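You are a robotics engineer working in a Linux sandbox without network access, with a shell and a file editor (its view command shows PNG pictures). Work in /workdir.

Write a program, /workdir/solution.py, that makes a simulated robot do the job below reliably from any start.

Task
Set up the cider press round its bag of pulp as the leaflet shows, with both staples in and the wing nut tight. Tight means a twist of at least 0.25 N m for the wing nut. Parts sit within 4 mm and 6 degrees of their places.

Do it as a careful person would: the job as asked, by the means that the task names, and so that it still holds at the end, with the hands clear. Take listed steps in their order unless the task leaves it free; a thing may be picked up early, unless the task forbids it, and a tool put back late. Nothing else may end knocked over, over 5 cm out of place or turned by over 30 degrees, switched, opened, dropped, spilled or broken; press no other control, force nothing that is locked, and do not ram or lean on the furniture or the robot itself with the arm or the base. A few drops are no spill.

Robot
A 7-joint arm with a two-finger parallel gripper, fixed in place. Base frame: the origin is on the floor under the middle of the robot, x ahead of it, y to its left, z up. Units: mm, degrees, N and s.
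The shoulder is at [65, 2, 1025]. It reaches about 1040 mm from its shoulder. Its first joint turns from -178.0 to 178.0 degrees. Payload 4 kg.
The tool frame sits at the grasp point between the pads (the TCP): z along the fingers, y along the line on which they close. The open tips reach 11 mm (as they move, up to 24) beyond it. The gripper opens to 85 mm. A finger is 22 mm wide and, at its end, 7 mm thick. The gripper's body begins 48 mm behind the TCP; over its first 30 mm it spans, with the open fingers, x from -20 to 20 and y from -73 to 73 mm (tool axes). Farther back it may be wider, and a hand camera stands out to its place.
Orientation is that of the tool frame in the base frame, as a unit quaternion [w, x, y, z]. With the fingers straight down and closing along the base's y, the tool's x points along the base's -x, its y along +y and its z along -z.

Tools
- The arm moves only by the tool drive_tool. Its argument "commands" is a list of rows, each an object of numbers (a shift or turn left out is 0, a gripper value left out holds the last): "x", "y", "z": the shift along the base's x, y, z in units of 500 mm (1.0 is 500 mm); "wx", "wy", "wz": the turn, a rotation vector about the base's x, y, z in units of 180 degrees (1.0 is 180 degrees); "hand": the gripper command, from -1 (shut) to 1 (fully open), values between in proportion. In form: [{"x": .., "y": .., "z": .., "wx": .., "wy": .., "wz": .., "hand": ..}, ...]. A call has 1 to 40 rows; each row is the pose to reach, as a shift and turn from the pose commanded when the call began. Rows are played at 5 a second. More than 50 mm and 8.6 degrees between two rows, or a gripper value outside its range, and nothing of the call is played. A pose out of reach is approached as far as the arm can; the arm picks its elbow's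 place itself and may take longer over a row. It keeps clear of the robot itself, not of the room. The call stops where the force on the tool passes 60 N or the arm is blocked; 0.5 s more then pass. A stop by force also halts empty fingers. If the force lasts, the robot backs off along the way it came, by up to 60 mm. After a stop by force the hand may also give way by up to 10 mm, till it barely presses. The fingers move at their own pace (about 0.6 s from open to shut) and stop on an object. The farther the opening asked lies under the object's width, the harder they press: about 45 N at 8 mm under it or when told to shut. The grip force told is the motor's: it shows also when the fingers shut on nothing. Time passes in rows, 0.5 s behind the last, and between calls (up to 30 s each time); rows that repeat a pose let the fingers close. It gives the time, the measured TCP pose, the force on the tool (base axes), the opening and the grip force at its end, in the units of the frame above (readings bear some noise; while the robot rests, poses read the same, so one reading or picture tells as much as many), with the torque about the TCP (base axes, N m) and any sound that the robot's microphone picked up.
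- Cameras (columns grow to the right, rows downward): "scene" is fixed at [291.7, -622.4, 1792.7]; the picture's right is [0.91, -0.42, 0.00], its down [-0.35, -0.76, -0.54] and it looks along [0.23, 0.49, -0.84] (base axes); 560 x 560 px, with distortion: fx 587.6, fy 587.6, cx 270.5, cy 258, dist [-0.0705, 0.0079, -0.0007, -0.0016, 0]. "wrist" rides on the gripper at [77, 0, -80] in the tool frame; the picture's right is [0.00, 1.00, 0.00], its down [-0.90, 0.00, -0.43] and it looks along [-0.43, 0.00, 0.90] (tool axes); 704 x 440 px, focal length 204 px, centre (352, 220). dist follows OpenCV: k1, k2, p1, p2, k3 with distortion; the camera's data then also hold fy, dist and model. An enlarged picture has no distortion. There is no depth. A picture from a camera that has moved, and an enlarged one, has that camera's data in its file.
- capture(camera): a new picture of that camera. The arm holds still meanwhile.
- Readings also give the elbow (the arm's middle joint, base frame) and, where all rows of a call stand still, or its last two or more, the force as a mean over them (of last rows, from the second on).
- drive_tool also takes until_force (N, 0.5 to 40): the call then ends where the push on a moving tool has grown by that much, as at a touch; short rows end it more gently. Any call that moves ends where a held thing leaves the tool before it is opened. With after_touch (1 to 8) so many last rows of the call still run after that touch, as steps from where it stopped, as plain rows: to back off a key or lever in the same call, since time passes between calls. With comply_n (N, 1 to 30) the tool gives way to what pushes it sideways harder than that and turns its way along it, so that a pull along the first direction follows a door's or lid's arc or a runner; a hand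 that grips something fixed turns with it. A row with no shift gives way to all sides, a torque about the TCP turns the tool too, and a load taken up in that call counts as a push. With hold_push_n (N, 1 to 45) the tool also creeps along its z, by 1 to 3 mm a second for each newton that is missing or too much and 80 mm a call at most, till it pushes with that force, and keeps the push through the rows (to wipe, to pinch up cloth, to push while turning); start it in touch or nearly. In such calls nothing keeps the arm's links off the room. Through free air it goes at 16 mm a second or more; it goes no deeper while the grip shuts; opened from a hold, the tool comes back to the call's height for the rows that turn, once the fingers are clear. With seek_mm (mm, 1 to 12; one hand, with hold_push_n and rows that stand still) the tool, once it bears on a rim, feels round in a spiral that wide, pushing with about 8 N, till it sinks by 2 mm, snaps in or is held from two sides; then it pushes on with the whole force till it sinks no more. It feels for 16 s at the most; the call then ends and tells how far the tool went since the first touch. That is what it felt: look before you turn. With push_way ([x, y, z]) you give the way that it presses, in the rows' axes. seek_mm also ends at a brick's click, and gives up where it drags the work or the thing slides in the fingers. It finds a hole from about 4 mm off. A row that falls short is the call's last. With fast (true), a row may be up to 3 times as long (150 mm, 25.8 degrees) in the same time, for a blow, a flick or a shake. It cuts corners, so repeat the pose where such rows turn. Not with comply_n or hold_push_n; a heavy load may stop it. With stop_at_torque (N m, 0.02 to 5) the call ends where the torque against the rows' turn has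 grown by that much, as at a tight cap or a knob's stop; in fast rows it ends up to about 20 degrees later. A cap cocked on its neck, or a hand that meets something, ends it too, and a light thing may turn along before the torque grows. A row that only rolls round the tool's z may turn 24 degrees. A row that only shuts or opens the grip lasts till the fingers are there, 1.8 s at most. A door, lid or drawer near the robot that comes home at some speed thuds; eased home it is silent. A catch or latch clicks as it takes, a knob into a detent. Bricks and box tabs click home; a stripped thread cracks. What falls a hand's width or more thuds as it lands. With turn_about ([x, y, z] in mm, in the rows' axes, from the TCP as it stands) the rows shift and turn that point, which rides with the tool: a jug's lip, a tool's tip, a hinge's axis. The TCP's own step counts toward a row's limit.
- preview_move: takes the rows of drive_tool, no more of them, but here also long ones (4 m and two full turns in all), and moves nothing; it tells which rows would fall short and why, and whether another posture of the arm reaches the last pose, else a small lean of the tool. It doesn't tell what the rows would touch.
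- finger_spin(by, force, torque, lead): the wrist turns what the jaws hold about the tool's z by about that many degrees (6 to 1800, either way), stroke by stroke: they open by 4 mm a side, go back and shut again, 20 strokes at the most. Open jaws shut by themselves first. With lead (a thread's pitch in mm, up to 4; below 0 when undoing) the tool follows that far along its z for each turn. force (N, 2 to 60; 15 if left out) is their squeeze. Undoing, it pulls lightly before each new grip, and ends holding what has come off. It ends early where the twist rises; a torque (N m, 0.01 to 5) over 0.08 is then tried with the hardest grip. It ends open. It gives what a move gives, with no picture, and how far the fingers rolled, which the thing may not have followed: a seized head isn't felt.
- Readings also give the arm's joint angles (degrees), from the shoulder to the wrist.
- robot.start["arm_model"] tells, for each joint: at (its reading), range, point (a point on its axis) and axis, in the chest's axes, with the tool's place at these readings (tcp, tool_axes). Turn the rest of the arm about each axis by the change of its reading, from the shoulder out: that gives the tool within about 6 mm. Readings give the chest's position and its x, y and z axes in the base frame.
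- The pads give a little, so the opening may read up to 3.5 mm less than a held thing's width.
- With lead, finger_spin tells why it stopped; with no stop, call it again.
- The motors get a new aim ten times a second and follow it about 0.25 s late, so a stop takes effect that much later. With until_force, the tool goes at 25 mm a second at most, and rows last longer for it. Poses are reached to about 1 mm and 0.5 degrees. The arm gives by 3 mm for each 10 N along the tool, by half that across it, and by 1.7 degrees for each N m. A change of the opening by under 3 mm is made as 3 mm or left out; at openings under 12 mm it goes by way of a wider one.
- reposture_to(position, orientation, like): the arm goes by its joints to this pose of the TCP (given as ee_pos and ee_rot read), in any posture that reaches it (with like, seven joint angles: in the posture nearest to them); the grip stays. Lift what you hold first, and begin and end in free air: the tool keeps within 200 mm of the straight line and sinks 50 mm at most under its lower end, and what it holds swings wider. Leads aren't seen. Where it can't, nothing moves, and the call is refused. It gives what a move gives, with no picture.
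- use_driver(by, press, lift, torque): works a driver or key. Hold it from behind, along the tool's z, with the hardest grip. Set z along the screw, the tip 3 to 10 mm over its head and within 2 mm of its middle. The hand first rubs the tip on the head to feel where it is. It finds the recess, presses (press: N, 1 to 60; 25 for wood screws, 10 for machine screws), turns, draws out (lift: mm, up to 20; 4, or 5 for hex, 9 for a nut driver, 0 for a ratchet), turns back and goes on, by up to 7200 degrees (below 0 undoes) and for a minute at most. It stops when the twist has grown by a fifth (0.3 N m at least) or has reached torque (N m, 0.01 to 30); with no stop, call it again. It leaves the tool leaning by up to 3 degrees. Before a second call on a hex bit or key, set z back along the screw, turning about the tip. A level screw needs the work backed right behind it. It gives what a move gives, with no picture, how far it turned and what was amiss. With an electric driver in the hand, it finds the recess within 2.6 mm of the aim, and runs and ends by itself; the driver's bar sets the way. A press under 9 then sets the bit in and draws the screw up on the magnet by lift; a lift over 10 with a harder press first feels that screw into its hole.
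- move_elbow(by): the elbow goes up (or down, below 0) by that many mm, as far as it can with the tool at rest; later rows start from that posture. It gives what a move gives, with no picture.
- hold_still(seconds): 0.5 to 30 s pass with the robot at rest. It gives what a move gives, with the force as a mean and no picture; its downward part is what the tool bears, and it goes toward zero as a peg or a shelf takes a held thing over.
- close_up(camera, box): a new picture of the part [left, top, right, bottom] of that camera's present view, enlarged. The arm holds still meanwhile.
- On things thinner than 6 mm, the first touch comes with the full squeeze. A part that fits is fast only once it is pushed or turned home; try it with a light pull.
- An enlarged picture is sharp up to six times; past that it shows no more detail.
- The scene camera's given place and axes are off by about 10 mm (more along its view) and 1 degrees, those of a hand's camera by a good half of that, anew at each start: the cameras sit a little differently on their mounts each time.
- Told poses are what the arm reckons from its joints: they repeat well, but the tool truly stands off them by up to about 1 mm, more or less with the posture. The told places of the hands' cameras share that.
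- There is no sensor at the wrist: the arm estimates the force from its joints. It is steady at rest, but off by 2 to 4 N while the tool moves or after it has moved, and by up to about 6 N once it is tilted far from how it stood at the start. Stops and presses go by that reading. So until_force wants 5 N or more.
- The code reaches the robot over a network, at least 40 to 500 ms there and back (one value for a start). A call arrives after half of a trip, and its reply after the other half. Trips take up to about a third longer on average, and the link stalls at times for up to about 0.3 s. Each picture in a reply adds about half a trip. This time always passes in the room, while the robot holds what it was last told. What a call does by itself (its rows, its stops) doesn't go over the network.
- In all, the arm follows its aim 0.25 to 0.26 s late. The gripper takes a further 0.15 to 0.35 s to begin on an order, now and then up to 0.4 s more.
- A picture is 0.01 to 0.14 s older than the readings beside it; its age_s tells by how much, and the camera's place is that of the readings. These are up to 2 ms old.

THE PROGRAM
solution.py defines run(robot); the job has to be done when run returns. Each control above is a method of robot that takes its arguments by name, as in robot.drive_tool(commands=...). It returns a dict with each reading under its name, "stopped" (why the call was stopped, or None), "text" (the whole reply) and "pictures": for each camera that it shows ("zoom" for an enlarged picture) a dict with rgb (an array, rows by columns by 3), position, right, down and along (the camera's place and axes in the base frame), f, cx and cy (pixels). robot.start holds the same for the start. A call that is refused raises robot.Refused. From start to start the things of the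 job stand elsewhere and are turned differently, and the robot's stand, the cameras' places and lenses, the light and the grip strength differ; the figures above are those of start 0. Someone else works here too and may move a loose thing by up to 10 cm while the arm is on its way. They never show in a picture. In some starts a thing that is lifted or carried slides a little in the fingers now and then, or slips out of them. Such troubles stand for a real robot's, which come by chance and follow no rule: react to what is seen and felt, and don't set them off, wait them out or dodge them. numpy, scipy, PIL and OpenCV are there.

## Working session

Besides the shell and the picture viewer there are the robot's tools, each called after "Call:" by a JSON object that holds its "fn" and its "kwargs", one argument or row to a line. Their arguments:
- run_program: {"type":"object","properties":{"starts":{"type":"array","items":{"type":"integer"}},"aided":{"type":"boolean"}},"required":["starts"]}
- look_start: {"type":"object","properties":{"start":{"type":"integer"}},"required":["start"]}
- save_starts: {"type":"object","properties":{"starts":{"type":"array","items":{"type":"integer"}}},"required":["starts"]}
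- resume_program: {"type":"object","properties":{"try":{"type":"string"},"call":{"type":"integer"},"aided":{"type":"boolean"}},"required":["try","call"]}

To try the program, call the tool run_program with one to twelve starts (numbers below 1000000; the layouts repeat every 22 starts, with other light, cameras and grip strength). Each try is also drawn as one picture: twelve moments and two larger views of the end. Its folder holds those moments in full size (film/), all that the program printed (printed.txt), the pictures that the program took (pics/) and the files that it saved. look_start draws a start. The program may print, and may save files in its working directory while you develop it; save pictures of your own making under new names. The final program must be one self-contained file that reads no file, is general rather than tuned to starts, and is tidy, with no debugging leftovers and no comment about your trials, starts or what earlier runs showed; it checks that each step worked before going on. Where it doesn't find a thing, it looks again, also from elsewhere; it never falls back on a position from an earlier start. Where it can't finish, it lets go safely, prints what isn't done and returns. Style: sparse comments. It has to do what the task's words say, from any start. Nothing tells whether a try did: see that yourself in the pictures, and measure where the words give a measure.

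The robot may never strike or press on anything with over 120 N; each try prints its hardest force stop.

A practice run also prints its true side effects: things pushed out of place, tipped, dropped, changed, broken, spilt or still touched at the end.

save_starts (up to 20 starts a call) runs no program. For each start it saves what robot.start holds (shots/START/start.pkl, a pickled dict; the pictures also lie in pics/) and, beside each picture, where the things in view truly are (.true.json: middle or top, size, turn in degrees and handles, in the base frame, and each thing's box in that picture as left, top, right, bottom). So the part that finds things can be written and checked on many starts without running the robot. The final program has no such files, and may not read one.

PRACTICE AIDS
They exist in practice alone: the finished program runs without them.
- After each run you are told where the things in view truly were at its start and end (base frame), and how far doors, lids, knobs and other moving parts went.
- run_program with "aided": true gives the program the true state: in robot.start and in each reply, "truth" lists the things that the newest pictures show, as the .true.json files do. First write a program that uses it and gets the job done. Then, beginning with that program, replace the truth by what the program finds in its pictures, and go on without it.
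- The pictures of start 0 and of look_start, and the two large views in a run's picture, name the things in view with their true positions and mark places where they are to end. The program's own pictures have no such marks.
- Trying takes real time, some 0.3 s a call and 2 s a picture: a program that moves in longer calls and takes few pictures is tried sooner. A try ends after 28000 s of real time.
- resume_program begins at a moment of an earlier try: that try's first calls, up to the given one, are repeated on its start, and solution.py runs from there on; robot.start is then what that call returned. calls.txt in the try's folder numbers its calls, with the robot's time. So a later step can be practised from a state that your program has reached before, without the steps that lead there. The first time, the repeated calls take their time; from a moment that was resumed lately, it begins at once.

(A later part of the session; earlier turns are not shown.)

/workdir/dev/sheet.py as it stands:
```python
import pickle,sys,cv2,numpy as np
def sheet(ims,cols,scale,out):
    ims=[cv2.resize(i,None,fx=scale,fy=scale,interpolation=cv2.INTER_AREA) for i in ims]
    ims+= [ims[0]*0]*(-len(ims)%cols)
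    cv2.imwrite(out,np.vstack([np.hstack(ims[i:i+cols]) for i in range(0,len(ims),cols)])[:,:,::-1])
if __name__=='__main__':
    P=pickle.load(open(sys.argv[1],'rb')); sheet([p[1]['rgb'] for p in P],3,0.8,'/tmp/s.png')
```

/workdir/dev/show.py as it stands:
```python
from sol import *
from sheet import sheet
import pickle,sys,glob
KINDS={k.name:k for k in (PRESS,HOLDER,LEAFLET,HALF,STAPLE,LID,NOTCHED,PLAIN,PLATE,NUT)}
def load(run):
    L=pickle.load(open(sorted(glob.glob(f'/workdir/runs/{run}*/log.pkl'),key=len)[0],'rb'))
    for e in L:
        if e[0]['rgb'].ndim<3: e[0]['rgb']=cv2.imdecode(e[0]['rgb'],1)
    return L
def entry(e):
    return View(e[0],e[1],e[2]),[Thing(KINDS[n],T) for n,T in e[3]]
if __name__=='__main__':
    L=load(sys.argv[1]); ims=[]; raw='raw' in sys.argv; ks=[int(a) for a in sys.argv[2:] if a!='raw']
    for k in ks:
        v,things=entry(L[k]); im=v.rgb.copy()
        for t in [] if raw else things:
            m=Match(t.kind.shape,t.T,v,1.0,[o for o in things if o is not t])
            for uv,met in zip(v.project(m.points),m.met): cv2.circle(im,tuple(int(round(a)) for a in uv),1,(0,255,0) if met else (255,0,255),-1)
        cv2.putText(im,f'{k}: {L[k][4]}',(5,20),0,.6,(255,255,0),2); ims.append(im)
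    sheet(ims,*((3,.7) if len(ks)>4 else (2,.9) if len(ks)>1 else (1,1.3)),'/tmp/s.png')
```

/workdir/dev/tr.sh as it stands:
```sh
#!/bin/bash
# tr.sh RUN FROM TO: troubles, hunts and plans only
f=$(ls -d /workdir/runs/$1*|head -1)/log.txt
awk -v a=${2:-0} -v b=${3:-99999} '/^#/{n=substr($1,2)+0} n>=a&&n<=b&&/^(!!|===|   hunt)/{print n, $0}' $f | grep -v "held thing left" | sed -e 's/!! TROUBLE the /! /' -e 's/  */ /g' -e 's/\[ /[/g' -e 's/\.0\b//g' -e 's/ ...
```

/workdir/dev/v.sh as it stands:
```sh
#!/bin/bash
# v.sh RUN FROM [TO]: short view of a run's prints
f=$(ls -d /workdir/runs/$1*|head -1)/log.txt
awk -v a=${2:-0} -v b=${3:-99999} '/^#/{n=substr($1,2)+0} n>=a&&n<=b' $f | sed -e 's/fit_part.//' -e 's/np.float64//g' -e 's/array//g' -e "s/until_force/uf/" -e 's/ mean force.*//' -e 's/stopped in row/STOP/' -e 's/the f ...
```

```bash
cd /workdir/dev; bash tr.sh 023_start9 | cut -c1-200
```

```text
50 ! basket half is not in its place
76 ! basket half left the fingers
84 hunt basket half 0.76 [777 -76 777] lie 1; 0.71 [777 -76 777] lie 1; 0.27 [788 -43 779] lie 1 26s TRUE [([777, -78, 779], 162, 90), ([616, 42, 823], 89, 0)]
110 hunt basket half 0.74 [664 224 790] lie 0; 0.56 [652 216 790] lie 3; 0.56 [652 216 790] lie 0 23s TRUE [([663, 224, 791], -45, 0), ([616, 42, 823], 89, 0)]
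158 ! staple left the fingers
166 hunt staple 0.39 [620 91 846] lie 0; 0.39 [611 85 869] lie 1; 0.27 [547 93 746] lie 1 3s TRUE [([526, 1, 870], 91, 0), ([497, 179, 772], -94, 0)]
166 hunt staple 0.29 [609 98 854] lie 0; 0.27 [494 168 803] lie 0; 0.23 [544 91 742] lie 1 9s TRUE [([526, 1, 870], 91, 0), ([497, 179, 772], -94, 0)]
211 ! half lid left the fingers
219 hunt half lid 0.76 [610 -234 757] lie 0; 0.43 [616 -232 757] lie 0; 0.39 [603 -234 757] lie 0 8s TRUE [([609, -235, 757], -83, 0), ([522, -420, 757], -78, 0)]
284 ! notched block left the fingers
292 hunt notched block 0.80 [593 224 754] lie 0; 0.80 [593 224 754] lie 0; 0.65 [593 226 751] lie 3 7s TRUE [([587, -2, 891], 90, 0), ([593, 224, 753], 178, 0)]
307 ! notched block left the fingers
315 hunt notched block 0.90 [599 196 752] lie 3; 0.90 [599 196 752] lie 3; 0.57 [599 196 751] lie 2 7s TRUE [([587, -2, 891], 90, 0), ([599, 195, 752], -177, 90)]
341 hunt notched block 0.88 [574 276 752] lie 3; 0.59 [574 276 752] lie 2; 0.58 [574 276 752] lie 2 7s TRUE [([587, -2, 891], 90, 0), ([575, 276, 752], -138, 90)]
369 hunt notched block 0.91 [571 280 752] lie 3; 0.60 [571 281 751] lie 2; 0.60 [571 281 751] lie 2 7s TRUE [([587, -2, 891], 90, 0), ([571, 280, 752], -139, 90)]
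397 hunt notched block 0.88 [572 279 752] lie 3; 0.54 [571 279 751] lie 2; 0.51 [571 280 751] lie 2 6s TRUE [([587, -2, 891], 90, 0), ([572, 279, 752], -138, 90)]
407 ! arm fell short of its goal
415 hunt notched block 0.90 [572 279 752] lie 3; 0.56 [572 280 751] lie 2; 0.56 [572 280 751] lie 2 6s TRUE [([587, -2, 891], 90, 0), ([572, 279, 752], -138, 90)]
442 hunt notched block 0.90 [572 279 753] lie 3; 0.57 [571 279 751] lie 2; 0.57 [572 279 752] lie 2 7s TRUE [([587, -2, 891], 90, 0), ([573, 279, 752], -137, 90)]
469 hunt notched block 0.91 [574 277 752] lie 3; 0.57 [573 277 751] lie 2; 0.55 [573 277 751] lie 2 7s TRUE [([587, -2, 891], 90, 0), ([574, 276, 752], -139, 90)]
479 ! arm fell short of its goal
487 hunt notched block 0.89 [574 276 753] lie 3; 0.53 [574 277 752] lie 2; 0.53 [574 277 752] lie 2 7s TRUE [([587, -2, 891], 90, 0), ([574, 276, 752], -139, 90)]
496 ! arm fell short of its goal
504 hunt notched block 0.87 [574 277 752] lie 3; 0.57 [574 277 751] lie 2; 0.55 [574 277 751] lie 2 7s TRUE [([587, -2, 891], 90, 0), ([574, 276, 752], -139, 90)]
531 hunt notched block 0.89 [574 277 752] lie 3; 0.52 [573 277 751] lie 2; 0.51 [573 277 751] lie 2 7s TRUE [([587, -2, 891], 90, 0), ([574, 276, 752], -139, 90)]
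542 ! arm fell short of its goal
550 hunt notched block 0.90 [573 277 752] lie 3; 0.58 [573 277 751] lie 2; 0.57 [573 277 751] lie 2 7s TRUE [([587, -2, 891], 90, 0), ([574, 276, 752], -139, 90)]
564 ! notched block left the fingers
572 hunt notched block 0.90 [575 278 752] lie 3; 0.60 [574 278 751] lie 2; 0.59 [574 278 751] lie 2 6s TRUE [([587, -2, 891], 90, 0), ([575, 277, 752], -139, 90)]
582 ! arm fell short of its goal
592 hunt notched block 0.90 [574 278 753] lie 3; 0.55 [575 278 752] lie 2; 0.54 [575 278 752] lie 2 7s TRUE [([587, -2, 891], 90, 0), ([575, 277, 752], -139, 90)]
601 ! arm fell short of its goal
609 hunt notched block 0.90 [575 278 751] lie 3; 0.59 [575 278 750] lie 2; 0.59 [575 278 750] lie 2 7s TRUE [([587, -2, 891], 90, 0), ([575, 277, 752], -139, 90)]
619 ! arm fell short of its goal
627 hunt notched block 0.91 [575 278 751] lie 3; 0.58 [575 278 750] lie 2; 0.58 [575 278 750] lie 2 6s TRUE [([587, -2, 891], 90, 0), ([575, 277, 752], -139, 90)]
636 ! arm fell short of its goal
644 hunt notched block 0.89 [575 278 752] lie 3; 0.57 [574 278 751] lie 2; 0.56 [574 278 751] lie 2 6s TRUE [([587, -2, 891], 90, 0), ([575, 277, 752], -139, 90)]
654 ! arm fell short of its goal
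662 hunt notched block 0.89 [575 278 752] lie 3; 0.54 [575 278 751] lie 2; 0.54 [575 278 751] lie 2 7s TRUE [([587, -2, 891], 90, 0), ([575, 277, 752], -139, 90)]
671 ! arm fell short of its goal
```

```bash
cd /workdir/dev; W=250 bash v.sh 023_start9 315 410 | grep -v "look_down\|fit plain\|fit staple\|fit basket\|fit half" | cut -c1-240 | head -90
```

```text
 fit notched block 0.18 moved [-1. 3.8 -0.1] [-0.3 0.2 -3.7] at [642.2 4.6 889.7] yaw 86.3 tilt 0.4
 search notched block 0.40 (([598.8, 196.2, 751.8]), (3.3))
 hunt notched block 0.90 [599. 196. 752.] lie 3; 0.90 [599. 196. 752.] lie 3; 0.57 [599. 196. 751.] lie 2 7s TRUE [([587.0, -2.0, 891.0], 90.0, 0), ([599.0, 195.0, 752.0], -177.0, 90)]
 fit notched block 0.69 moved [0.1 -0.3 0. ] [-0. 0. -0.] at [598.8 195.3 750.8] yaw 3.2 tilt 90.0
 fit notched block 0.87 moved [-0. -0.2 1.1] [0.1 0.1 -0. ] at [598.7 195.4 753.1] yaw 3.2 tilt 90.1
 plan notched block [598.7 195.4 753.1] cost 10.25 (([50.6, 18.3, 13. ]), 44, ([18.6, 621.7, 771.2, 4.3, 15.4, -15.3]), ([32.5, 619.7, 779.2, -59.9, 3.5, -3.4])) 0.3s
#322 t797 work/advance/take/travel/go/go n18 p[659.5 193.3 865.3] F[-0.2 1.3 0.7] M[-0.2, -0.01, 0.0] gap 42.4 gf 0.0 q[18 71 12 18 -15 107 -11] 
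#323 pic113 work/advance/take/grasp
 fit notched block 0.90 moved [0. 0.5 -1.1] [0.5 -0.5 -0. ] at [598.8 195.9 751.9] yaw 3.2 tilt 90.6
#324 t798 work/advance/take/grasp/go/go n2 p[668.6 198.8 839.7] F[0.4 0.5 1.1] M[-0.02, 0.12, -0.05] gap 42.4 gf 0.1 q[18 74 12 16 -15 105 -12] 
#325 t802 work/advance/take/grasp/ease n15 {'uf': 10} p[650.1 197.8 773. ] F[-0.4 -0.6 0.6] M[0.13, 0.01, 0.03] gap 42.4 gf 0.0 q[19 72 12 35 -15 90 -9] 
#326 pic114 work/advance/take/grasp
 fit notched block 0.91 moved [-1.3 0.1 -1.6] [-0.1 0.3 0.1] at [597.5 196. 750.3] yaw 3.3 tilt 90.4
#327 t804 work/advance/take/grasp/ease n2 {'uf': 10} p[648.6 198.3 770.9] F[-1.1 -0.1 1.6] M[0.12, -0.14, 0.01] gap 42.4 gf 0.1 q[19 72 12 34 -15 90 -9] 
#328 t806 work/advance/take/grasp n4 p[648.7 198.3 771.2] F[-1.3 0. 2.1] M[0.07, -0.14, 0.07] gap 26.0 gf 29.3 q[19 72 12 34 -15 90 -9] 
#329 t808 work/advance/take/go/go n7 p[649.3 198.3 821.7] F[-1. 0.6 -0.8] M[-0.07, -0.06, 0.01] gap 26.0 gf 30.5 q[19 69 12 31 -14 96 -10] 
#330 t811 work/advance/set_aside/carry/go/go n14 p[582.2 333.4 852.2] F[0.1 -1.6 3.4] M[0.59, 0.34, 0.24] gap 26.0 gf 29.6 q[66 76 35 42 21 90 -24] 
#331 pic115 work/advance/set_aside/inspect_hold
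 fit notched block 0.88 moved [0.1 -0. 0.7] [-0.1 -0.3 -0.2] at [558.4 285.1 835.2] yaw 43.0 tilt 29.8
#332 t817 work/advance/set_aside/ease n26 {'uf': 7} p[582.9 335.8 777.4] F[1.7 -2.5 4.8] M[0.91, 0.53, 0.14] gap 26.0 gf 30.1 q[64 84 34 37 20 89 -27] STOP 26: touch
#333 t819 work/advance/set_aside/release n4 p[582.8 336.1 777.4] F[1.7 -2.4 4.9] M[0.9, 0.5, 0.15] gap 33.1 gf 0.0 q[64 84 34 37 20 89 -27] 
#334 t821 work/advance/set_aside/release/go/go n7 p[572. 355.7 789.8] F[0.7 -3.3 3.6] M[0.75, 0.32, 0.25] gap 33.1 gf 0.1 q[65 85 34 32 20 94 -26] 
#335 t823 work/advance/set_aside/release/go/go n5 p[540.3 395.4 819.9] F[1.9 -3.4 2.4] M[0.5, 0.34, 0.08] gap 33.1 gf 0.1 q[66 86 34 21 20 104 -24] 
 search notched block 0.39 (([574.6, 276.1, 751.8]), (42.0))
 hunt notched block 0.88 [574. 276. 752.] lie 3; 0.59 [574. 276. 752.] lie 2; 0.58 [574. 276. 752.] lie 2 7s TRUE [([587.0, -2.0, 891.0], 90.0, 0), ([575.0, 276.0, 752.0], -138.0, 90)]
 fit notched block 0.72 moved [0.1 0.5 0. ] [-0. 0. 0.] at [574.4 276.4 750.8] yaw 42.4 tilt 90.0
 fit notched block 0.91 moved [0.2 0.1 0.2] [0.3 0.2 0. ] at [574.5 276. 752.6] yaw 42.4 tilt 89.1
 plan notched block [574.5 276. 752.6] cost 10.25 (([50.6, 18.3, 13. ]), 44, ([29.4, 633. , 770.6, -4.5, 15.4, 12.9]), ([32.5, 619.6, 779.1, -59.9, 3.4, -3.2])) 0.2s
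#349 t864 work/advance/take/travel/go/go n21 p[604.2 314.8 864.7] F[-0.4 1.2 2.5] M[0.0, -0.01, -0.03] gap 43.9 gf 0.1 q[33 71 6 19 -2 106 12] 
#350 pic122 work/advance/take/grasp
 fit notched block 0.94 moved [-0.7 -0.1 -1.4] [1.2 0.3 -0. ] at [573.8 276. 751.2] yaw 42.3 tilt 90.2
#351 t865 work/advance/take/grasp/go/go n2 p[618.1 319.6 848. ] F[-0.5 -0.7 1.6] M[0.14, -0.01, -0.08] gap 43.9 gf 0.1 q[31 79 7 2 -3 114 12] out of reach, approached as far as the arm can: row 1 (row 1: joint 4 at its end (1 is at the shou
#352 t869 work/advance/take/grasp/ease n16 {'uf': 10} p[611.4 310.5 772. ] F[-0.2 0.3 2.8] M[0.0, 0.05, 0.06] gap 43.9 gf 0.0 q[33 75 12 27 -8 94 15] 
#353 pic123 work/advance/take/grasp
 fit notched block 0.92 moved [-0.8 -1. -1.1] [-0.3 0.1 0. ] at [573.1 275. 750.1] yaw 42.3 tilt 90.1
#354 t871 work/advance/take/grasp/ease n2 {'uf': 10} p[611.2 309.3 771. ] F[0.1 -0.5 2.3] M[0.13, 0.06, -0.03] gap 43.9 gf 0.1 q[33 75 12 28 -8 94 14] 
#355 t872 work/advance/take/grasp n4 p[611.1 309.4 770.2] F[-0.2 -0.8 2.2] M[0.21, 0.0, -0.02] gap 26.0 gf 30.1 q[33 75 12 28 -8 93 14] 
#356 t874 work/advance/take/go/go n7 p[611.5 309.2 820.4] F[-0.1 -1. -0.6] M[0.34, 0.12, -0.03] gap 26.0 gf 29.2 q[33 72 12 24 -7 99 14] 
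#357 t878 work/advance/set_aside/carry/go/go n13 p[583. 333.5 851.9] F[3.1 -3.3 2.6] M[0.66, 0.46, -0.15] gap 26.0 gf 29.9 q[66 76 37 42 20 89 -23] 
#358 pic124 work/advance/set_aside/inspect_hold
 fit notched block 0.86 moved [0.4 0.1 0.6] [0.4 -0.3 0.1] at [558.8 285.9 835.2] yaw 42.8 tilt 30.3
#359 t884 work/advance/set_aside/ease n26 {'uf': 7} p[581.5 336.5 778.5] F[0.9 -2.5 2.3] M[0.55, 0.26, 0.3] gap 26.0 gf 29.8 q[66 84 38 39 17 87 -27] STOP 25: touch
#360 t886 work/advance/set_aside/release n4 p[581.7 336.1 778.1] F[0.6 -2. 2.8] M[0.47, 0.34, 0.21] gap 33.1 gf 0.1 q[66 84 38 40 17 87 -27] 
#361 t888 work/advance/set_aside/release/go/go n7 p[570.7 354.5 790.6] F[3.1 -4.4 1.6] M[0.66, 0.47, -0.05] gap 33.1 gf 0.1 q[67 84 38 36 17 91 -27] 
#362 t889 work/advance/set_aside/release/go/go n5 p[544.9 399.9 820.2] F[1.4 -4.8 1.9] M[0.61, 0.29, 0.21] gap 33.1 gf 0.1 q[66 87 37 20 16 104 -24] 
 search notched block 0.42 (([570.7, 280.9, 751.8]), (41.7))
 hunt notched block 0.91 [571. 280. 752.] lie 3; 0.60 [571. 281. 751.] lie 2; 0.60 [571. 281. 751.] lie 2 7s TRUE [([587.0, -2.0, 891.0], 90.0, 0), ([571.0, 280.0, 752.0], -139.0, 90)]
 fit notched block 0.70 moved [0. 0.3 0. ] [0. 0. 0.] at [571.1 280.7 750.8] yaw 41.5 tilt 90.0
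 fit notched block 0.90 moved [0. 0.1 0.9] [0.2 0.2 0. ] at [571.1 280.5 753.1] yaw 41.4 tilt 89.4
 plan notched block [571.1 280.5 753.1] cost 10.25 (([50.5, 18.3, 13. ]), 44, ([29.8, 632.5, 771.1, -3.8, 15.6, 11.6]), ([32.5, 619.6, 779. , -59.9, 3.4, -3.2])) 0.2s
#376 t926 work/advance/take/travel/unwind n0 {'by': 250} p[443.7 367.8 1035.5] F[0.1 0.4 2.5] M[0.05, 0.31, 0.09] gap 33.1 gf 0.0 q[74 32 32 72 6 77 -79] out of reach, approached as far as the arm can: row 1
#377 t931 work/advance/take/travel/go/go n21 p[603.4 317.9 864.4] F[0.6 -0.2 1.5] M[0.02, 0.2, -0.04] gap 43.9 gf 0.1 q[33 71 7 18 -3 106 12] 
#378 pic131 work/advance/take/grasp
 fit notched block 0.94 moved [-0.2 -0. -1.4] [1.1 0.1 -0.1] at [570.9 280.5 751.8] yaw 41.4 tilt 90.3
#379 t932 work/advance/take/grasp/go/go n2 p[617.8 323.7 846.8] F[-0.1 1.2 1.4] M[-0.09, 0.16, 0.04] gap 43.9 gf 0.0 q[31 80 8 2 -5 113 11] out of reach, approached as far as the arm can: row 1 (row 1: joint 4 at its end (1 is at the should
#380 t937 work/advance/take/grasp/ease n16 {'uf': 10} p[608.3 313.7 773. ] F[0.9 1.1 1.4] M[0.01, 0.1, 0.01] gap 43.9 gf 0.0 q[33 74 12 28 -9 93 14] 
#381 pic132 work/advance/take/grasp
 fit notched block 0.92 moved [-0.8 -0.8 -1.5] [-0.2 0.1 0. ] at [570. 279.7 750.2] yaw 41.4 tilt 90.2
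#382 t938 work/advance/take/grasp/ease n2 {'uf': 10} p[608.2 313.9 770.7] F[0.7 0.4 3.2] M[0.05, 0.08, 0.03] gap 43.9 gf 0.1 q[34 75 12 26 -9 94 14] 
#383 t940 work/advance/take/grasp n4 p[608.3 314. 771. ] F[0.6 0.5 3.4] M[-0.02, 0.08, -0.01] gap 26.0 gf 29.8 q[34 75 12 27 -9 94 14] 
#384 t942 work/advance/take/go/go n7 p[608.9 314.3 820.6] F[1.1 -0.6 -0.2] M[0.25, 0.2, -0.13] gap 26.0 gf 29.8 q[33 73 12 23 -8 100 13] 
#385 t946 work/advance/set_aside/carry/go/go n13 p[582.1 334. 851.5] F[1.4 -3. 1.7] M[0.56, 0.42, 0.18] gap 26.0 gf 29.8 q[67 77 40 42 17 89 -22] 
#386 pic133 work/advance/set_aside/inspect_hold
 fit notched block 0.89 moved [0.1 -0.1 0.8] [0.1 -0.5 -0.4] at [558.6 285.4 834.2] yaw 43.0 tilt 30.1
#387 t951 work/advance/set_aside/ease n26 {'uf': 7} p[581.8 336.5 779. ] F[1.4 -2.8 3.8] M[0.69, 0.47, 0.25] gap 26.0 gf 29.9 q[66 84 38 37 16 88 -26] STOP 25: touch
#388 t954 work/advance/set_aside/release n4 p[581.7 336.4 779.3] F[1.3 -2.7 2.7] M[0.57, 0.37, 0.23] gap 33.1 gf 0.0 q[66 84 38 38 16 88 -26] 
#389 t956 work/advance/set_aside/release/go/go n7 p[570.7 355.4 791.4] F[1.8 -3.3 3.1] M[0.77, 0.39, 0.11] gap 33.1 gf 0.1 q[66 84 38 34 16 92 -26] 
#390 t957 work/advance/set_aside/release/go/go n5 p[542.6 398.1 821.3] F[2.2 -2.5 4.2] M[0.83, 0.53, 0.01] gap 33.1 gf 0.0 q[66 87 38 20 16 104 -24] 
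 search notched block 0.37 (([571.8, 279.1, 751.8]), (41.9))
 hunt notched block 0.88 [572. 279. 752.] lie 3; 0.54 [571. 279. 751.] lie 2; 0.51 [571. 280. 751.] lie 2 6s TRUE [([587.0, -2.0, 891.0], 90.0, 0), ([572.0, 279.0, 752.0], -138.0, 90)]
 fit notched block 0.69 moved [0.1 0.2 0. ] [0. 0. 0.1] at [571.9 279.4 750.8] yaw 41.6 tilt 90.0
 fit notched block 0.90 moved [0.1 -0. 1. ] [0. 0.3 0. ] at [571.9 279.1 753.3] yaw 41.6 tilt 89.6
 plan notched block [571.9 279.1 753.3] cost 10.25 (([50.6, 18.3, 13. ]), 44, ([29.6, 632.4, 771.3, -3.7, 15.6, 11.9]), ([32.5, 619.6, 779.1, -59.9, 3.4, -3.2])) 0.2s
#404 t993 work/advance/take/travel/unwind n0 {'by': 250} p[444.9 366.6 1035.4] F[-0.8 -1.4 1. ] M[0.22, 0.14, 0.11] gap 33.1 gf 0.1 q[75 33 34 72 5 76 -78] out of reach, approached as far as the arm can: row 1
#405 t998 work/advance/take/travel/go/go n21 p[604.1 316.3 864.9] F[-0.1 -0.3 2. ] M[0.07, 0.05, -0.11] gap 43.9 gf 0.1 q[33 71 9 19 -4 106 12] 
#406 pic140 work/advance/take/grasp
 fit notched block 0.94 moved [-0.5 0.2 -1.4] [1.1 0.2 -0.1] at [571.4 279.3 751.9] yaw 41.5 tilt 90.5
#407 t1000 work/advance/take/grasp/go/go n2 p[615.6 321. 850.8] F[-0.4 1.1 2.2] M[-0.03, -0.05, 0.1] gap 43.9 gf 0.1 q[31 79 8 2 -5 114 11] out of reach, approached as far as the arm can: row 1 (row 1: joint 4 at its end (1 is at the should
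!! TROUBLE the arm fell short of its goal
#408 t1001 work/back_off n4 p[615.7 321.1 850.7] F[-1.1 1. 0.9] M[-0.22, 0.01, -0.07] gap 43.9 gf 0.1 q[32 79 8 4 -5 113 12] 
#409 t1004 work/back_off n9 p[595.4 313.9 917.7] F[-0.1 0.5 0.6] M[0.03, 0.15, -0.11] gap 43.9 gf 0.2 q[33 68 8 17 -4 111 12] 
```

```bash
cd /workdir/runs; for d in 01[5-9]* 02*; do [ -f $d/log.txt ] && awk -v d=$d '/set_aside\/inspect_hold/{f=1;next} f==1&&/fit /{last=$0} /set_aside\/release n/{f=2; n=$1; sub(/.*fit /,"",last); split(last,a," "); t=last; sub(/.*tilt /,"",t); k=a[1]" "a[2]; if(t+0>3){printf "%s %s %s tilt %s", d,n,k,t; w=1}} w&&/hunt /&&/TRUE/{s=$0; sub(/.*hunt /,"",s); sub(/;.*TRUE/," TRUE",s); print " -> " substr(s,1,130); w=0}' $d/log.txt; done | grep -v 023_start9 | cut -c1-210
```

```text
016_start2 #231 wing nut tilt 4.4018_start0 #175 wing nut tilt 33.2 -> wing nut 0.81 [651. 115. 757.] lie 1 TRUE [([651.0, 115.0, 756.0], -166.0, 90)]
018_start0 #200 wing nut tilt 88.1 -> wing nut 0.66 [694. 219. 756.] lie 1 TRUE [([693.0, 218.0, 756.0], -89.0, 90)]
018_start0 #225 wing nut tilt 19.0 -> wing nut 0.84 [524. 225. 758.] lie 0 TRUE [([523.0, 225.0, 758.0], -132.0, 0)]
018_start6 #405 half lid tilt 89.8 -> wing nut 0.29 [ 553. -420.  775.] lie 2 TRUE [([555.0, -423.0, 756.0], -166.0, 89)]
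019_start9 #219 half lid tilt 64.6 -> half lid 0.75 [ 549. -253.  757.] lie 0 TRUE [([549.0, -255.0, 757.0], -146.0, 0), ([615.0, -39.0, 879.0], -90.0, 0)]
019_start9 #312 notched block tilt 30.4 -> notched block 0.81 [568. 303. 751.] lie 3 TRUE [([568.0, 303.0, 752.0], 130.0, 90), ([588.0, -2.0, 891.0], 90.0, 0)]
019_start9 #495 wing nut tilt 89.4 -> wing nut 0.77 [ 558. -288.  755.] lie 1 TRUE [([557.0, -289.0, 756.0], 179.0, 90)]
019_start9 #523 wing nut tilt 15.4020_start5 #225 wing nut tilt 6.4 -> wing nut 0.72 [ 525. -370.  758.] lie 0 TRUE [([524.0, -369.0, 758.0], -176.0, 0)]
021_start1 #76 basket half tilt 3.8 -> staple 0.40 [513. 144. 863.] lie 0 TRUE [([397.0, -130.0, 772.0], -90.0, 0), ([398.0, 231.0, 772.0], -90.0, 0)]
021_start14 #84 basket half tilt 3.2 -> notched block 0.89 [156. 817. 752.] lie 0 TRUE [([384.0, 454.0, 891.0], 135.0, 0), ([157.0, 816.0, 753.0], -129.0, 0)]
022_start10 #153 staple 0.67 tilt 87.0 -> staple 0.49 [ 522. -265.  745.] lie 1 TRUE [([426.0, -2.0, 870.0], -91.0, 0), ([518.0, -264.0, 744.0], -90.0, 90)]
022_start10 #397 wing nut tilt 19.7 -> wing nut 0.74 [ 492. -297.  756.] lie 0 TRUE [([491.0, -297.0, 758.0], -41.0, 0)]
022_start12 #77 basket half tilt 90.2 -> basket half 0.82 [ 622. -276.  777.] lie 1 TRUE [([615.0, -91.0, 823.0], -90.0, 0), ([620.0, -277.0, 779.0], -180.0, 90)]
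022_start12 #102 basket half tilt 5.3 -> basket half 0.79 [ 619. -282.  790.] lie 0 TRUE [([615.0, -91.0, 823.0], -90.0, 0), ([616.0, -283.0, 791.0], 46.0, 0)]
023_start14 #175 notched block tilt 12.8 -> notched block 0.91 [119. 674. 752.] lie 0 TRUE [([384.0, 456.0, 891.0], -45.0, 0), ([119.0, 674.0, 753.0], -90.0, 0)]
```

```bash
cd /workdir/dev; cat t_tip.py; ls
```

```text
from t_plan import *
import collections
KS={'half':HALF,'staple':STAPLE,'lid':LID,'notched':NOTCHED,'plain':PLAIN,'plate':PLATE,'nut':NUT}
def advance(j,kind):
    for k in STEPS[:STEPS.index(kind)]:
        t=j.loose(k)[0]; t.place=len(j.placed(k)); t.T=j.press.T@k.places[t.place]; t.holder=None
def trial(s,kind,lie,rng,verbose=False):
    j=world(s); advance(j,kind)
    ts=j.loose(kind); t=ts[rng.integers(len(ts))]
    for o in ts:
        if o is not t: o.place=0; o.T=j.press.T@kind.places[0]; o.holder=None
    t.holder=None; p0=t.middle[:2]
    for _ in range(200):
        f=rng.uniform(0,1)**2; p=p0+f*(j.press.middle[:2]-p0)+rng.normal(0,30,2)
        t.T=pose(*p,740,rng.uniform(0,360))@kind.rests[lie]
        if gap_between(kind.shape.skin,t.T,j.others(t))>1 and not j.on_press(t) and p[0]>345: break
    out=[f'r{j.arm.bearing(t.middle)[1]:.0f} gap{gap_between(kind.shape.skin,t.T,j.others(t)):.0f}']
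    for _ in range(6):
        try: grip,goal,thing,final=j.choose(kind)
        except Trouble: return False,out+['NONE']
        if grip is None:
            class Done(Exception): pass
            def tr(*a,**k):
                raise Done(sys._getframe(1).f_locals['way'])
            j.travel=tr
            try: j.nudge(t)
            except Done as e: t.T=shifted(t.T,60*e.args[0]); out.append('PUSH'); continue
            except Trouble: return False,out+['NOPUSH']
        if final: return True,out
        t.T=goal; l=t.lie; lean=angle_between(goal[2,:3],kind.rests[0][2,:3])
        if lean<=kind.righting+.1: l=0
        out.append(f'->{l}'+(f'({lean:.0f})' if l==0 and lean>1 else '')+f' c{grip.cost:.0f}')
        if kind is STAPLE and l==0: t.holder=min(j.fixtures,key=lambda h:norm(h.middle-t.middle))
        elif l==0: t.T=pose(*t.middle[:2],740,yaw_of(t.T))@kind.rests[0]
    return False,out+['LOOP']
if __name__=='__main__':
    n=int(sys.argv[1])
    for name in sys.argv[2:]:
        kind=KS[name]
        for lie in range(1,len(kind.rests)):
            rng=np.random.default_rng(lie); t0=time.time()
            res=[trial(int(rng.integers(22)),kind,lie,rng) for _ in range(n)]
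            print(name,lie,f'{sum(r[0] for r in res)}/{n} {(time.time()-t0)/n:.0f}s','| ok:',' ; '.join(' '.join(r[1][1:]) for r in res if r[0])[:130],'| bad:',' ; '.join(' '.join(r[1]) for r in res if not r[0])[:200],flush=True)
build.py
col.py
d.py
drill.py
exp2.py
explib.py
geo.py
hook.py
inject.py
kin.py
lay.py
m1.py
m2.py
m3.py
m5.py
m6.py
m7.py
measure.py
models0.py
mont.py
pt.py
sheet.py
show.py
slides.py
sol.py
st.py
t_cal.py
t_col.py
t_half.py
t_hunt.py
t_kin.py
t_leaf.py
t_plan.py
t_press.py
t_surv.py
t_tip.py
tr.sh
v.sh
x_nut.py
x_survey.py
```

```bash
cd /workdir/dev; cat drill.py; cat build.py; cat t_plan.py | head -40; cat slides.py
```

```text
_TILT = 25
_KINDS = [STAPLE, LID, NUT, NOTCHED, PLATE, STAPLE, PLAIN, LID, NOTCHED, NUT, HALF]
_work0, _loose0 = Job.work, Job.loose
def _loose(s, kind=None):
    return [t for t in _loose0(s, kind) if kind is None or not getattr(t, 'spare', False)]
def _drill(s):
    rng = np.random.default_rng(int(s.press.T[0, 3] * 1000) % 100000); res = []
    for kind in _KINDS:
        things = [t for t in _loose0(s, kind) if t.lie == 0 and (t.holder or kind is not STAPLE)]
        if not things: continue
        pick = things[rng.integers(len(things))]
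        for t in _loose0(s, kind): t.spare = t is not pick
        queue, state = [kind], {'n': 0, 'lies': []}
        def place(goal):
            arm = s.arm
            if state['n'] == 0:
                state['n'] = 1
                a, b = s.aloft(arm.T), s.aloft(goal @ s.grip.T)
                far = norm((a - b)[:2, 3]); f = rng.uniform(0, max(0, 1 - 190 / far))
                P = arm.from_polar(*(arm.polar(a) + f * (arm.polar(b) - arm.polar(a))))
                P = turned(P, _TILT * rng.random() * level(rng.uniform(0, 360)))
                P = arm.pulled_in(shifted(P, -rng.uniform(0, 90) * UP))
                if not arm.posture(P): P = a
                s.go(a, P); arm.fingers(s.grip.width + 20); arm.stopped = 'left the tool'
                s.check_hold()
            s.origin = s.origin
            if kind is STAPLE: s.set_aside(s.origin)
            else: s.put_down()
            queue.clear()
        s.to_do = lambda: queue; s.set_in_place = place
        ff = Job.find_lost
        def find():
            ff(s); state['lies'].append(s.parts[-1].lie)
        s.find_lost = find
        n0 = s.robot.n; print('=== DRILL', kind.name)
        try:
            _work0(s); res.append(f"{kind.name[:7]}{state['lies']}")
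        except Trouble as e:
            res.append(f"{kind.name[:7]}{state['lies']} FAIL#{n0}-{s.robot.n} {str(e)[:24]}")
            s.withdraw(); s.lost = None
    _print0(' '.join(res))
Job.work, Job.loose = _drill, _loose
import sys,glob
mods=sorted(glob.glob('/workdir/src/[a-e]_*.py'))
src=''.join(open(m).read() for m in mods)
open('/workdir/dev/sol.py','w').write(src)
if len(sys.argv)>1:
    open('/workdir/solution.py','w').write(src+''.join('\n\n'+open(f).read() for f in sys.argv[1:] if f!='final'))
from sol import *
from lay import truth,to_thing
import pickle,sys,time
np.set_printoptions(suppress=True,precision=0,linewidth=160)
class R: pass
def world(s):
    r=R(); r.start=pickle.load(open(f'../shots/{s}/start.pkl','rb')); j=Job(r)
    j.parts=[x for x in map(to_thing,truth(s)) if x]
    st=[t for t in j.parts if t.kind is STAPLE]
    m=(st[0].middle+st[1].middle)/2; d=unit(st[0].middle-st[1].middle); n=np.array([d[1],-d[0],0]); n*=np.sign(n[0]); c=m+118*n
    j.press=Thing(PRESS,pose(c[0],c[1],740,np.degrees(np.arctan2(n[1],n[0]))))
    j.fixtures=[Thing(HOLDER,t.T@pose(z=-36)) for t in st]
    for t,h in zip(st,j.fixtures): t.holder=h
    for t in j.parts:
        if t.kind is not STAPLE: t.T[2,3]=740
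    j.trodden=[t.middle[:2] for t in j.parts]
    return j
if __name__=='__main__':
  for s in map(int,sys.argv[1:]):
    j=world(s); out=[]; t0=time.time()
    for kind in STEPS:
        for _ in range(3):
            try:
                grip,goal,thing,final=j.choose(kind)
                if grip is None: raise Trouble()
            except Trouble as e:
                out.append(kind.name[:5]+' NONE'); final=True
                if not j.loose(kind): break
                thing=j.loose(kind)[0]; goal=j.goals(kind)[0]
            else:
                a=angle_between(grip.T[:3,2],-UP)
                if a>8.5 or not final or grip.cost>2.5: out.append(f'{kind.name[:5]} {grip.cost:.1f}/{a:.0f}'+('' if final else f' RELAY{goal[:2,3]}'))
            thing.T=goal
            if final: thing.place=int(np.argmin([norm((j.press.T @ place - goal)[:3] @ [*kind.shape.middle, 1]) for place in kind.places])); break
    print(s,' | '.join(out),round(time.time()-t0))
import glob,re,sys,numpy as np
for f in sorted(sum((glob.glob(f'/workdir/runs/{r}*/log.txt') for r in sys.argv[1:]),[])):
    L=open(f).read().split('\n'); n=0
    for i,l in enumerate(L):
        if l.startswith('#') and 'inspect_hold' in l and ' pic' in l:
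            n+=1; fits=[]
            for x in L[i+1:]:
                if x.startswith('#') or 'drift' in x: break
                if x.startswith('   fit'): fits.append(x)
            if not fits: continue
            m=re.findall(r'\[([^\]]*)\]',fits[0]); d,r=(np.array(a.split(),float) for a in m[:2])
            if np.linalg.norm(d)>4 or np.linalg.norm(r)>5 or len(fits)>1: print(f.split('/')[3],l.split()[0],len(fits),re.sub(r' +',' ',fits[-1].split(' moved')[0]),d,r,fits[-1].split()[-1])
```

```bash
cd /workdir/dev; cat pt.py; grep -n "set_in_place$\|pic.*set_in_place" ../runs/023_start45/log.txt | tail -22 | cut -c1-100
```

```text
from show import *
L=load(sys.argv[1])
for k in map(int,sys.argv[3:]):
    print(k,L[k][4][:40],[(t['name'][:5],t['centre'],t['yaw'],t.get('tilt')) for t in L[k][5] or [] if any(n in t['name'] for n in sys.argv[2].split(','))])
162:#103 pic38 /advance/set_in_place/bring/inspect_hold
169:#108 pic39 work/advance/set_in_place
183:#117 pic42 /advance/set_in_place/bring/inspect_hold
186:#119 pic43 /advance/set_in_place/bring/inspect_hold
193:#124 pic44 work/advance/set_in_place
208:#133 pic47 /advance/set_in_place/bring/inspect_hold
211:#135 pic48 /advance/set_in_place/bring/inspect_hold
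218:#140 pic49 work/advance/set_in_place
232:#149 pic52 /advance/set_in_place/bring/inspect_hold
235:#151 pic53 /advance/set_in_place/bring/inspect_hold
242:#156 pic54 work/advance/set_in_place
258:#165 pic57 /advance/set_in_place/bring/inspect_hold
261:#167 pic58 /advance/set_in_place/bring/inspect_hold
271:#173 pic59 work/advance/set_in_place
288:#183 pic62 /advance/set_in_place/bring/inspect_hold
291:#185 pic63 /advance/set_in_place/bring/inspect_hold
301:#191 pic64 work/advance/set_in_place
315:#200 pic67 /advance/set_in_place/bring/inspect_hold
318:#202 pic68 /advance/set_in_place/bring/inspect_hold
325:#207 pic69 work/advance/set_in_place
342:#217 pic72 /advance/set_in_place/bring/inspect_hold
345:#219 pic73 /advance/set_in_place/bring/inspect_hold
```

```bash
cd /workdir/dev; python3 pt.py 023_start45 notched,plain 49 54 57 58 59 62 63 64 68 69 73 | cut -c1-260; W=200 bash v.sh 023_start45 147 192 | grep -v "grasp\|travel" | cut -c1-175
```

```text
49 140 work/advance/set_in_place [('notch', [543.0, 50.0, 891.0], 90.0, 0), ('plain', [628.0, 320.0, 752.0], 155.0, 0), ('notch', [343.0, 170.0, 753.0], 92.0, 0), ('plain', [581.0, 410.0, 752.0], -158.0, 0)]
54 156 work/advance/set_in_place [('notch', [543.0, 50.0, 891.0], 90.0, 0), ('plain', [628.0, 320.0, 752.0], 155.0, 0), ('notch', [487.0, 51.0, 891.0], 90.0, 0), ('plain', [581.0, 410.0, 752.0], -158.0, 0)]
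57 165 /advance/set_in_place/bring/inspect_ [('notch', [543.0, 50.0, 891.0], 90.0, 0), ('plain', [628.0, 320.0, 752.0], 155.0, 0), ('notch', [487.0, 51.0, 891.0], 90.0, 0), ('plain', [515.0, 96.0, 956.0], -180.0, 0)]
58 167 /advance/set_in_place/bring/inspect_ [('notch', [543.0, 50.0, 891.0], 90.0, 0), ('plain', [628.0, 320.0, 752.0], 155.0, 0), ('notch', [487.0, 51.0, 891.0], 90.0, 0), ('plain', [515.0, 74.0, 919.0], 180.0, 7)]
59 173 work/advance/set_in_place [('notch', [545.0, 51.0, 891.0], 90.0, 0), ('plain', [628.0, 320.0, 752.0], 155.0, 0), ('notch', [487.0, 50.0, 891.0], 91.0, 0), ('plain', [514.0, 74.0, 910.0], -179.0, 0)]
62 183 /advance/set_in_place/bring/inspect_ [('notch', [545.0, 51.0, 891.0], 90.0, 0), ('plain', [516.0, 4.0, 986.0], -180.0, 0), ('notch', [487.0, 50.0, 891.0], 91.0, 0), ('plain', [514.0, 74.0, 910.0], -179.0, 0)]
63 185 /advance/set_in_place/bring/inspect_ [('notch', [545.0, 51.0, 891.0], 90.0, 0), ('plain', [517.0, 26.0, 925.0], -179.0, 1), ('notch', [487.0, 50.0, 891.0], 91.0, 0), ('plain', [514.0, 74.0, 910.0], -179.0, 0)]
64 191 work/advance/set_in_place [('notch', [546.0, 50.0, 891.0], 90.0, 0), ('plain', [515.0, 25.0, 910.0], 179.0, 0), ('notch', [487.0, 50.0, 891.0], 90.0, 0), ('plain', [514.0, 73.0, 910.0], 180.0, 0)]
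68 202 /advance/set_in_place/bring/inspect_ [('notch', [546.0, 50.0, 891.0], 90.0, 0), ('plain', [515.0, 25.0, 910.0], 179.0, 0), ('notch', [487.0, 50.0, 891.0], 90.0, 0), ('plain', [514.0, 73.0, 910.0], 180.0, 0)]
69 207 work/advance/set_in_place [('notch', [546.0, 50.0, 891.0], 90.0, 0), ('plain', [515.0, 25.0, 910.0], 179.0, 0), ('notch', [487.0, 50.0, 891.0], 90.0, 0), ('plain', [515.0, 73.0, 910.0], 180.0, 0)]
73 219 /advance/set_in_place/bring/inspect_ [('notch', [546.0, 50.0, 891.0], 90.0, 0), ('plain', [515.0, 25.0, 910.0], 179.0, 0), ('notch', [487.0, 50.0, 891.0], 90.0, 0), ('plain', [515.0, 73.0, 910.0], 180.0, 0)]
#147 t313 work/advance/take/go/go n7 p[342.8 197.7 822.4] F[-1.4 -0.2 -2. ] M[0.02, -0.02, 0.16] gap 24.1 gf 31.3 q[32 34 -18 114 28 49 22] 
#148 t316 k/advance/set_in_place/bring/carry/go/go n12 p[465.4 78.8 971.2] F[-0.8 0. -2. ] M[-0.09, 0.07, 0.2] gap 24.1 gf 30.5 q[10 24 -17 95 22 72 55] 
#149 pic52 /advance/set_in_place/bring/inspect_hold
 fit notched block 0.87 moved [-0.2 -0.1 0. ] [0. -0.6 0.2] at [464.8 50.1 951.1] yaw 89.6 tilt 0.8
#150 t320 work/advance/set_in_place/bring/ease n15 {'uf': 8} p[486.6 79.2 925.9] F[-1.4 -0.8 0.3] M[0.09, -0.15, 0.29] gap 24.1 gf 30.8 q[10 29 -16 96 24 65 54] 
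#151 pic53 /advance/set_in_place/bring/inspect_hold
 fit notched block 0.89 moved [-0.1 0. 0.1] [-0.1 0.1 0. ] at [486.5 50.5 905.3] yaw 89.6 tilt 0.2
 drift [0.1 -0.2 0.4]
#152 t324 work/advance/set_in_place/lower/ease n13 {'uf': 7} p[487.1 79.1 910.8] F[-0.7 -0.3 0. ] M[0.04, 0.05, 0.2] gap 24.1 gf 31.1 q[10 30 -16 97 25 63 53] STOP 13: touch
#153 t325 work/advance/set_in_place/release n4 p[487.1 79.1 910.8] F[-0.5 -0.1 -0.2] M[0.02, 0.04, 0.2] gap 31.2 gf 0.1 q[10 30 -16 97 25 63 53] 
#154 t327 work/advance/set_in_place/release/go/go n7 p[487.3 79.2 935.5] F[-0.3 0.1 -1.5] M[-0.01, 0.11, 0.03] gap 31.2 gf 0.1 q[10 28 -16 95 24 67 54] 
#155 t329 work/advance/set_in_place/release/go/go n5 p[486.9 79.7 995.9] F[-0.6 -0.6 0.2] M[-0.1, 0.1, 0.06] gap 31.2 gf 0.1 q[9 24 -17 88 22 76 58] 
#156 pic54 work/advance/set_in_place
 drift [-0. -0.4 0.1]
 fit notched block 0.87 moved [0.2 -0.2 -0.1] [-0.2 -0.7 -0.2] at [542.8 49.8 890.1] yaw -90.0 tilt 0.3
 fit notched block 0.91 moved [0.1 0.2 -1.1] [-0.6 -0.1 0.1] at [486.7 50.2 889.4] yaw 90.1 tilt 0.6
 plan plain block [580.4 410.8 751.3] cost 1.31 (([-33., 0., 34.]), 42, ([39.1, 631.5, 773.3, 0. , -0. , -17.4]), ([10. , 428.4, 931.4, -0. , 0.1, -10.1])) 0.4s
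 plan plain block [627.4 319.7 751.3] cost 1.32 (([33., 0., 34.]), 42, ([31.8, 632.8, 773.3, 0. , -0. , -57. ]), ([10. , 428.4, 931.4, -0. , 0.1, -10.1])) 0.4s
 fit plain block 0.67 moved [0.6 0.5 -0. ] [0. -0. 0.5] at [581. 411.2 751.3] yaw 22.2 tilt 0.0
 fit plain block 0.77 moved [0.1 -0.7 -0. ] [0. -0. -0.4] at [581. 410.5 751.3] yaw 21.8 tilt 0.0
#163 t344 work/advance/take/go/go n7 p[550.4 398.4 823.1] F[0.9 -0.1 -1.4] M[-0.23, 0.17, 0.02] gap 24.1 gf 30.5 q[36 56 -6 59 6 65 -20] 
#164 t348 k/advance/set_in_place/bring/carry/go/go n17 p[482.9 96. 977.5] F[0.1 1. -0.3] M[-0.16, 0.17, -0.07] gap 24.1 gf 30.6 q[11 21 -2 94 0 66 -13] 
#165 pic57 /advance/set_in_place/bring/inspect_hold
 fit plain block 0.77 moved [0. -0.1 -5.2] [0.2 7.1 0.1] at [515.3 96.5 960.7] yaw -0.2 tilt 6.7
#166 t352 work/advance/set_in_place/bring/ease n18 {'uf': 8} p[485. 74.2 944. ] F[0.3 -1.1 -1.3] M[0.01, 0.21, 0.22] gap 24.1 gf 30.8 q[8 27 -1 91 0 68 -9] 
#167 pic58 /advance/set_in_place/bring/inspect_hold
 fit plain block 0.67 moved [0. -0.1 -1.3] [-0. 1.6 0.3] at [515.5 74.4 925.3] yaw -0.7 tilt 1.9
 drift [-0. -0.2 0.2]
 fit notched block 0.88 moved [-0.2 0.4 0. ] [-0.3 -0.3 0.2] at [542.6 50.3 890.3] yaw -89.9 tilt 0.8
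 fit notched block 0.83 moved [-0.5 0.8 0.8] [0.8 0.2 -0.1] at [486.2 51.2 890.4] yaw 90.0 tilt 0.3
#168 t361 work/advance/set_in_place/hook_in/ease n40 {'uf': 7} p[484.7 73.3 930.8] F[0.8 -0.8 2.8] M[0.1, 0.02, 0.09] gap 24.1 gf 30.7 q[8 29 -2 91 0 68 -8] 
#169 t362 work/advance/set_in_place/hook_in/ease n5 {'uf': 7} p[484.6 73. 930.5] F[-0.8 0.4 -0.1] M[0.0, -0.05, 0.13] gap 24.1 gf 30.6 q[8 29 -2 91 0 68 -8] STOP 4: touch
#170 t364 work/advance/set_in_place/release n4 p[484.1 73.9 930.4] F[0.7 0.4 -0.9] M[-0.09, 0.22, 0.07] gap 30.8 gf 0.2 q[8 29 -2 91 0 69 -8] 
#171 t366 work/advance/set_in_place/release/go/go n7 p[484.3 73.9 954.8] F[-0.5 0.2 -1.6] M[-0.13, -0.07, -0.11] gap 30.8 gf 0.0 q[8 27 -2 88 0 72 -8] 
#172 t368 work/advance/set_in_place/release/go/go n5 p[484.5 73.8 1015.1] F[0.2 -1. -1.3] M[-0.03, 0.14, 0.01] gap 30.8 gf 0.1 q[8 24 -2 82 0 82 -8] 
#173 pic59 work/advance/set_in_place
 drift [-0.4 -0.1 -0. ]
 fit notched block 0.85 moved [2. 0.8 -1. ] [0.2 -0.3 0.3] at [544.3 51.2 889. ] yaw -89.6 tilt 0.9
 fit notched block 0.84 moved [0.3 -0.9 -0.2] [0.4 -0.4 0.9] at [486.2 50.4 889.9] yaw 90.9 tilt 0.6
 fit plain block 0.90 moved [-1.4 0.6 -2. ] [-1.1 1.3 1. ] at [512.9 74.8 907.3] yaw 0.9 tilt 1.8
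 plan plain block [627.4 319.7 751.3] cost 1.38 (([-33., 0., 34.]), 42, ([27.1, 671. , 773.3, 0. , -0. , -52.3]), ([3.1, 488.5, 931.3, -0. , 0.1, -3.2])) 0.3s
 fit plain block 0.75 moved [0.8 0.3 -0. ] [0. 0. 0.2] at [628.2 320. 751.3] yaw 155.0 tilt 0.0
 fit plain block 0.89 moved [-1.8 1. -0. ] [-0. -0. -0.2] at [626.3 321. 751.3] yaw 154.7 tilt 0.0
#181 t383 work/advance/take/go/go n7 p[656.7 305.8 823.2] F[-0.8 -2.3 -1.5] M[0.28, -0.23, 0.02] gap 24.1 gf 30.9 q[28 61 4 47 -3 72 -50] 
#182 t387 k/advance/set_in_place/bring/carry/go/go n17 p[548.1 3.4 1007.6] F[0.7 -0.6 -0.8] M[0.1, 0.14, -0.04] gap 24.1 gf 30.5 q[-1 26 -2 80 1 74 0] 
#183 pic62 /advance/set_in_place/bring/inspect_hold
 fit plain block 0.77 moved [0. -0. 0.1] [0.5 0.6 -0. ] at [514.9 4.6 985.4] yaw -180.0 tilt 0.6
#184 t392 work/advance/set_in_place/bring/ease n17 {'uf': 8} p[549. 26.6 946. ] F[-0.2 -0.1 1. ] M[-0.01, -0.01, 0.15] gap 24.1 gf 31.0 q[2 30 -2 86 2 65 -4] 
#185 pic63 /advance/set_in_place/bring/inspect_hold
 fit plain block 0.82 moved [0.6 0.1 -0.7] [-1.6 0.3 -0.3] at [516.4 27.1 924.6] yaw -179.2 tilt 1.9
 drift [-0.1 -0.1 0.5]
 fit notched block 0.87 moved [0.1 0.5 1.2] [-0.4 0.7 0.1] at [544.6 51.8 890.7] yaw -89.4 tilt 0.7
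 fit notched block 0.50 moved [-2.7 3.1 -0. ] [-0.5 0.3 3.4] at [483.7 53.5 890.4] yaw 94.3 tilt 0.3
#186 t400 work/advance/set_in_place/hook_in/ease n40 {'uf': 7} p[547.7 25. 932.4] F[-0.2 -1.3 0.1] M[0.12, -0.07, 0.1] gap 24.1 gf 30.8 q[0 30 -2 87 -1 63 -2] 
#187 t402 work/advance/set_in_place/hook_in/ease n8 {'uf': 7} p[547.3 23.9 931.7] F[-0.1 -0.3 0.8] M[0.09, 0.11, 0.1] gap 24.1 gf 31.0 q[0 30 -2 87 -1 63 -2] STOP 7: touch
#188 t404 work/advance/set_in_place/release n4 p[547.3 23.9 931.7] F[0.5 -0.2 0.3] M[0.09, 0.14, 0.1] gap 30.8 gf 0.0 q[0 30 -2 87 -1 63 -2] 
#189 t406 work/advance/set_in_place/release/go/go n7 p[547.3 23.8 957.1] F[0.2 -0.5 -1.8] M[-0.1, 0.23, 0.06] gap 30.8 gf 0.0 q[0 29 -2 85 -1 67 -2] 
#190 t408 work/advance/set_in_place/release/go/go n5 p[547.5 23.8 1016.7] F[0. 0.3 -1. ] M[0.04, -0.02, -0.05] gap 30.8 gf 0.0 q[0 26 -2 78 -1 77 -2] 
#191 pic64 work/advance/set_in_place
 drift [-0.1 -0. 0.4]
 fit plain block 0.86 moved [-0.3 -0.7 -1. ] [-0.3 -0.7 -0.5] at [514.2 25.6 908.7] yaw 179.4 tilt 0.6
 plan pressure plate [726.6 -225.4 750.3] cost 0.10 (([0. , 0. , 32.2]), 52, ([-18.7, 703.7, 771.5, 0. , -0. , 116.8]), ([6.3, 457.7, 953.5, -0. , 0.1, -6.4])) 0.1s
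```

```bash
cd /workdir/dev; python3 show.py 023_start45 57 58 62 63; python3 slides.py 023 | cut -c1-150
```

```text
023_start14 #37 5  fit basket half 0.67 [-1.4 -0.5  4.6] [ 0.3 -2.3  0.2] 1.2
023_start14 #39 17  fit basket half 0.61 [-0.2 -0.1 -0.8] [ 0.2 -0.3 -0.2] 0.5
023_start14 #101 1  fit half lid 0.77 [2.7 0.  0.6] [-0.9 -7.4  0.3] 7.2
023_start14 #173 5  fit notched block 0.90 [ 0.  -1.2 -3.8] [ 8.3 -0.5  0.2] 12.8
023_start40 #56 17  fit basket half 0.58 [0.2 0.2 1. ] [-0.4  0.6 -0. ] 0.6
023_start40 #118 5  fit half lid 0.60 [-1.3 -0.3  0.5] [0.2 1.2 0.3] 1.4
023_start42 #217 1  fit wing nut 0.74 [-0.3 -0.4 -2.4] [ 5.5  0.4 -1.3] 5.5
023_start43 #120 5  fit half lid 0.69 [-1.5 -0.3  0.9] [0.1 1.  0.3] 0.3
023_start45 #165 1  fit plain block 0.77 [ 0.  -0.1 -5.2] [0.2 7.1 0.1] 6.7
023_start47 #136 1  fit half lid 0.78 [1.3 0.4 0.6] [-0.6  6.2 -1.3] 6.6
023_start51 #124 1  fit half lid 0.80 [ 2.3 -0.  -4.2] [-1.5 -5.6  0.2] 5.8
023_start57 #37 9  fit basket half 0.82 [2.  0.1 5.1] [-0.1  1.  -0.1] 2.7
023_start59 #39 5  fit basket half 0.63 [-0.1  0.3 -0.3] [-0.4 -0.3 -0.1] 1.4
023_start9 #61 5  fit basket half 0.66 [-1.  -0.1  4.1] [-0.  -1.3 -0.3] 1.8
023_start9 #100 9  fit basket half 0.88 [ 1.7  0.1 -2.9] [0.  2.  0.1] 15.0
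```

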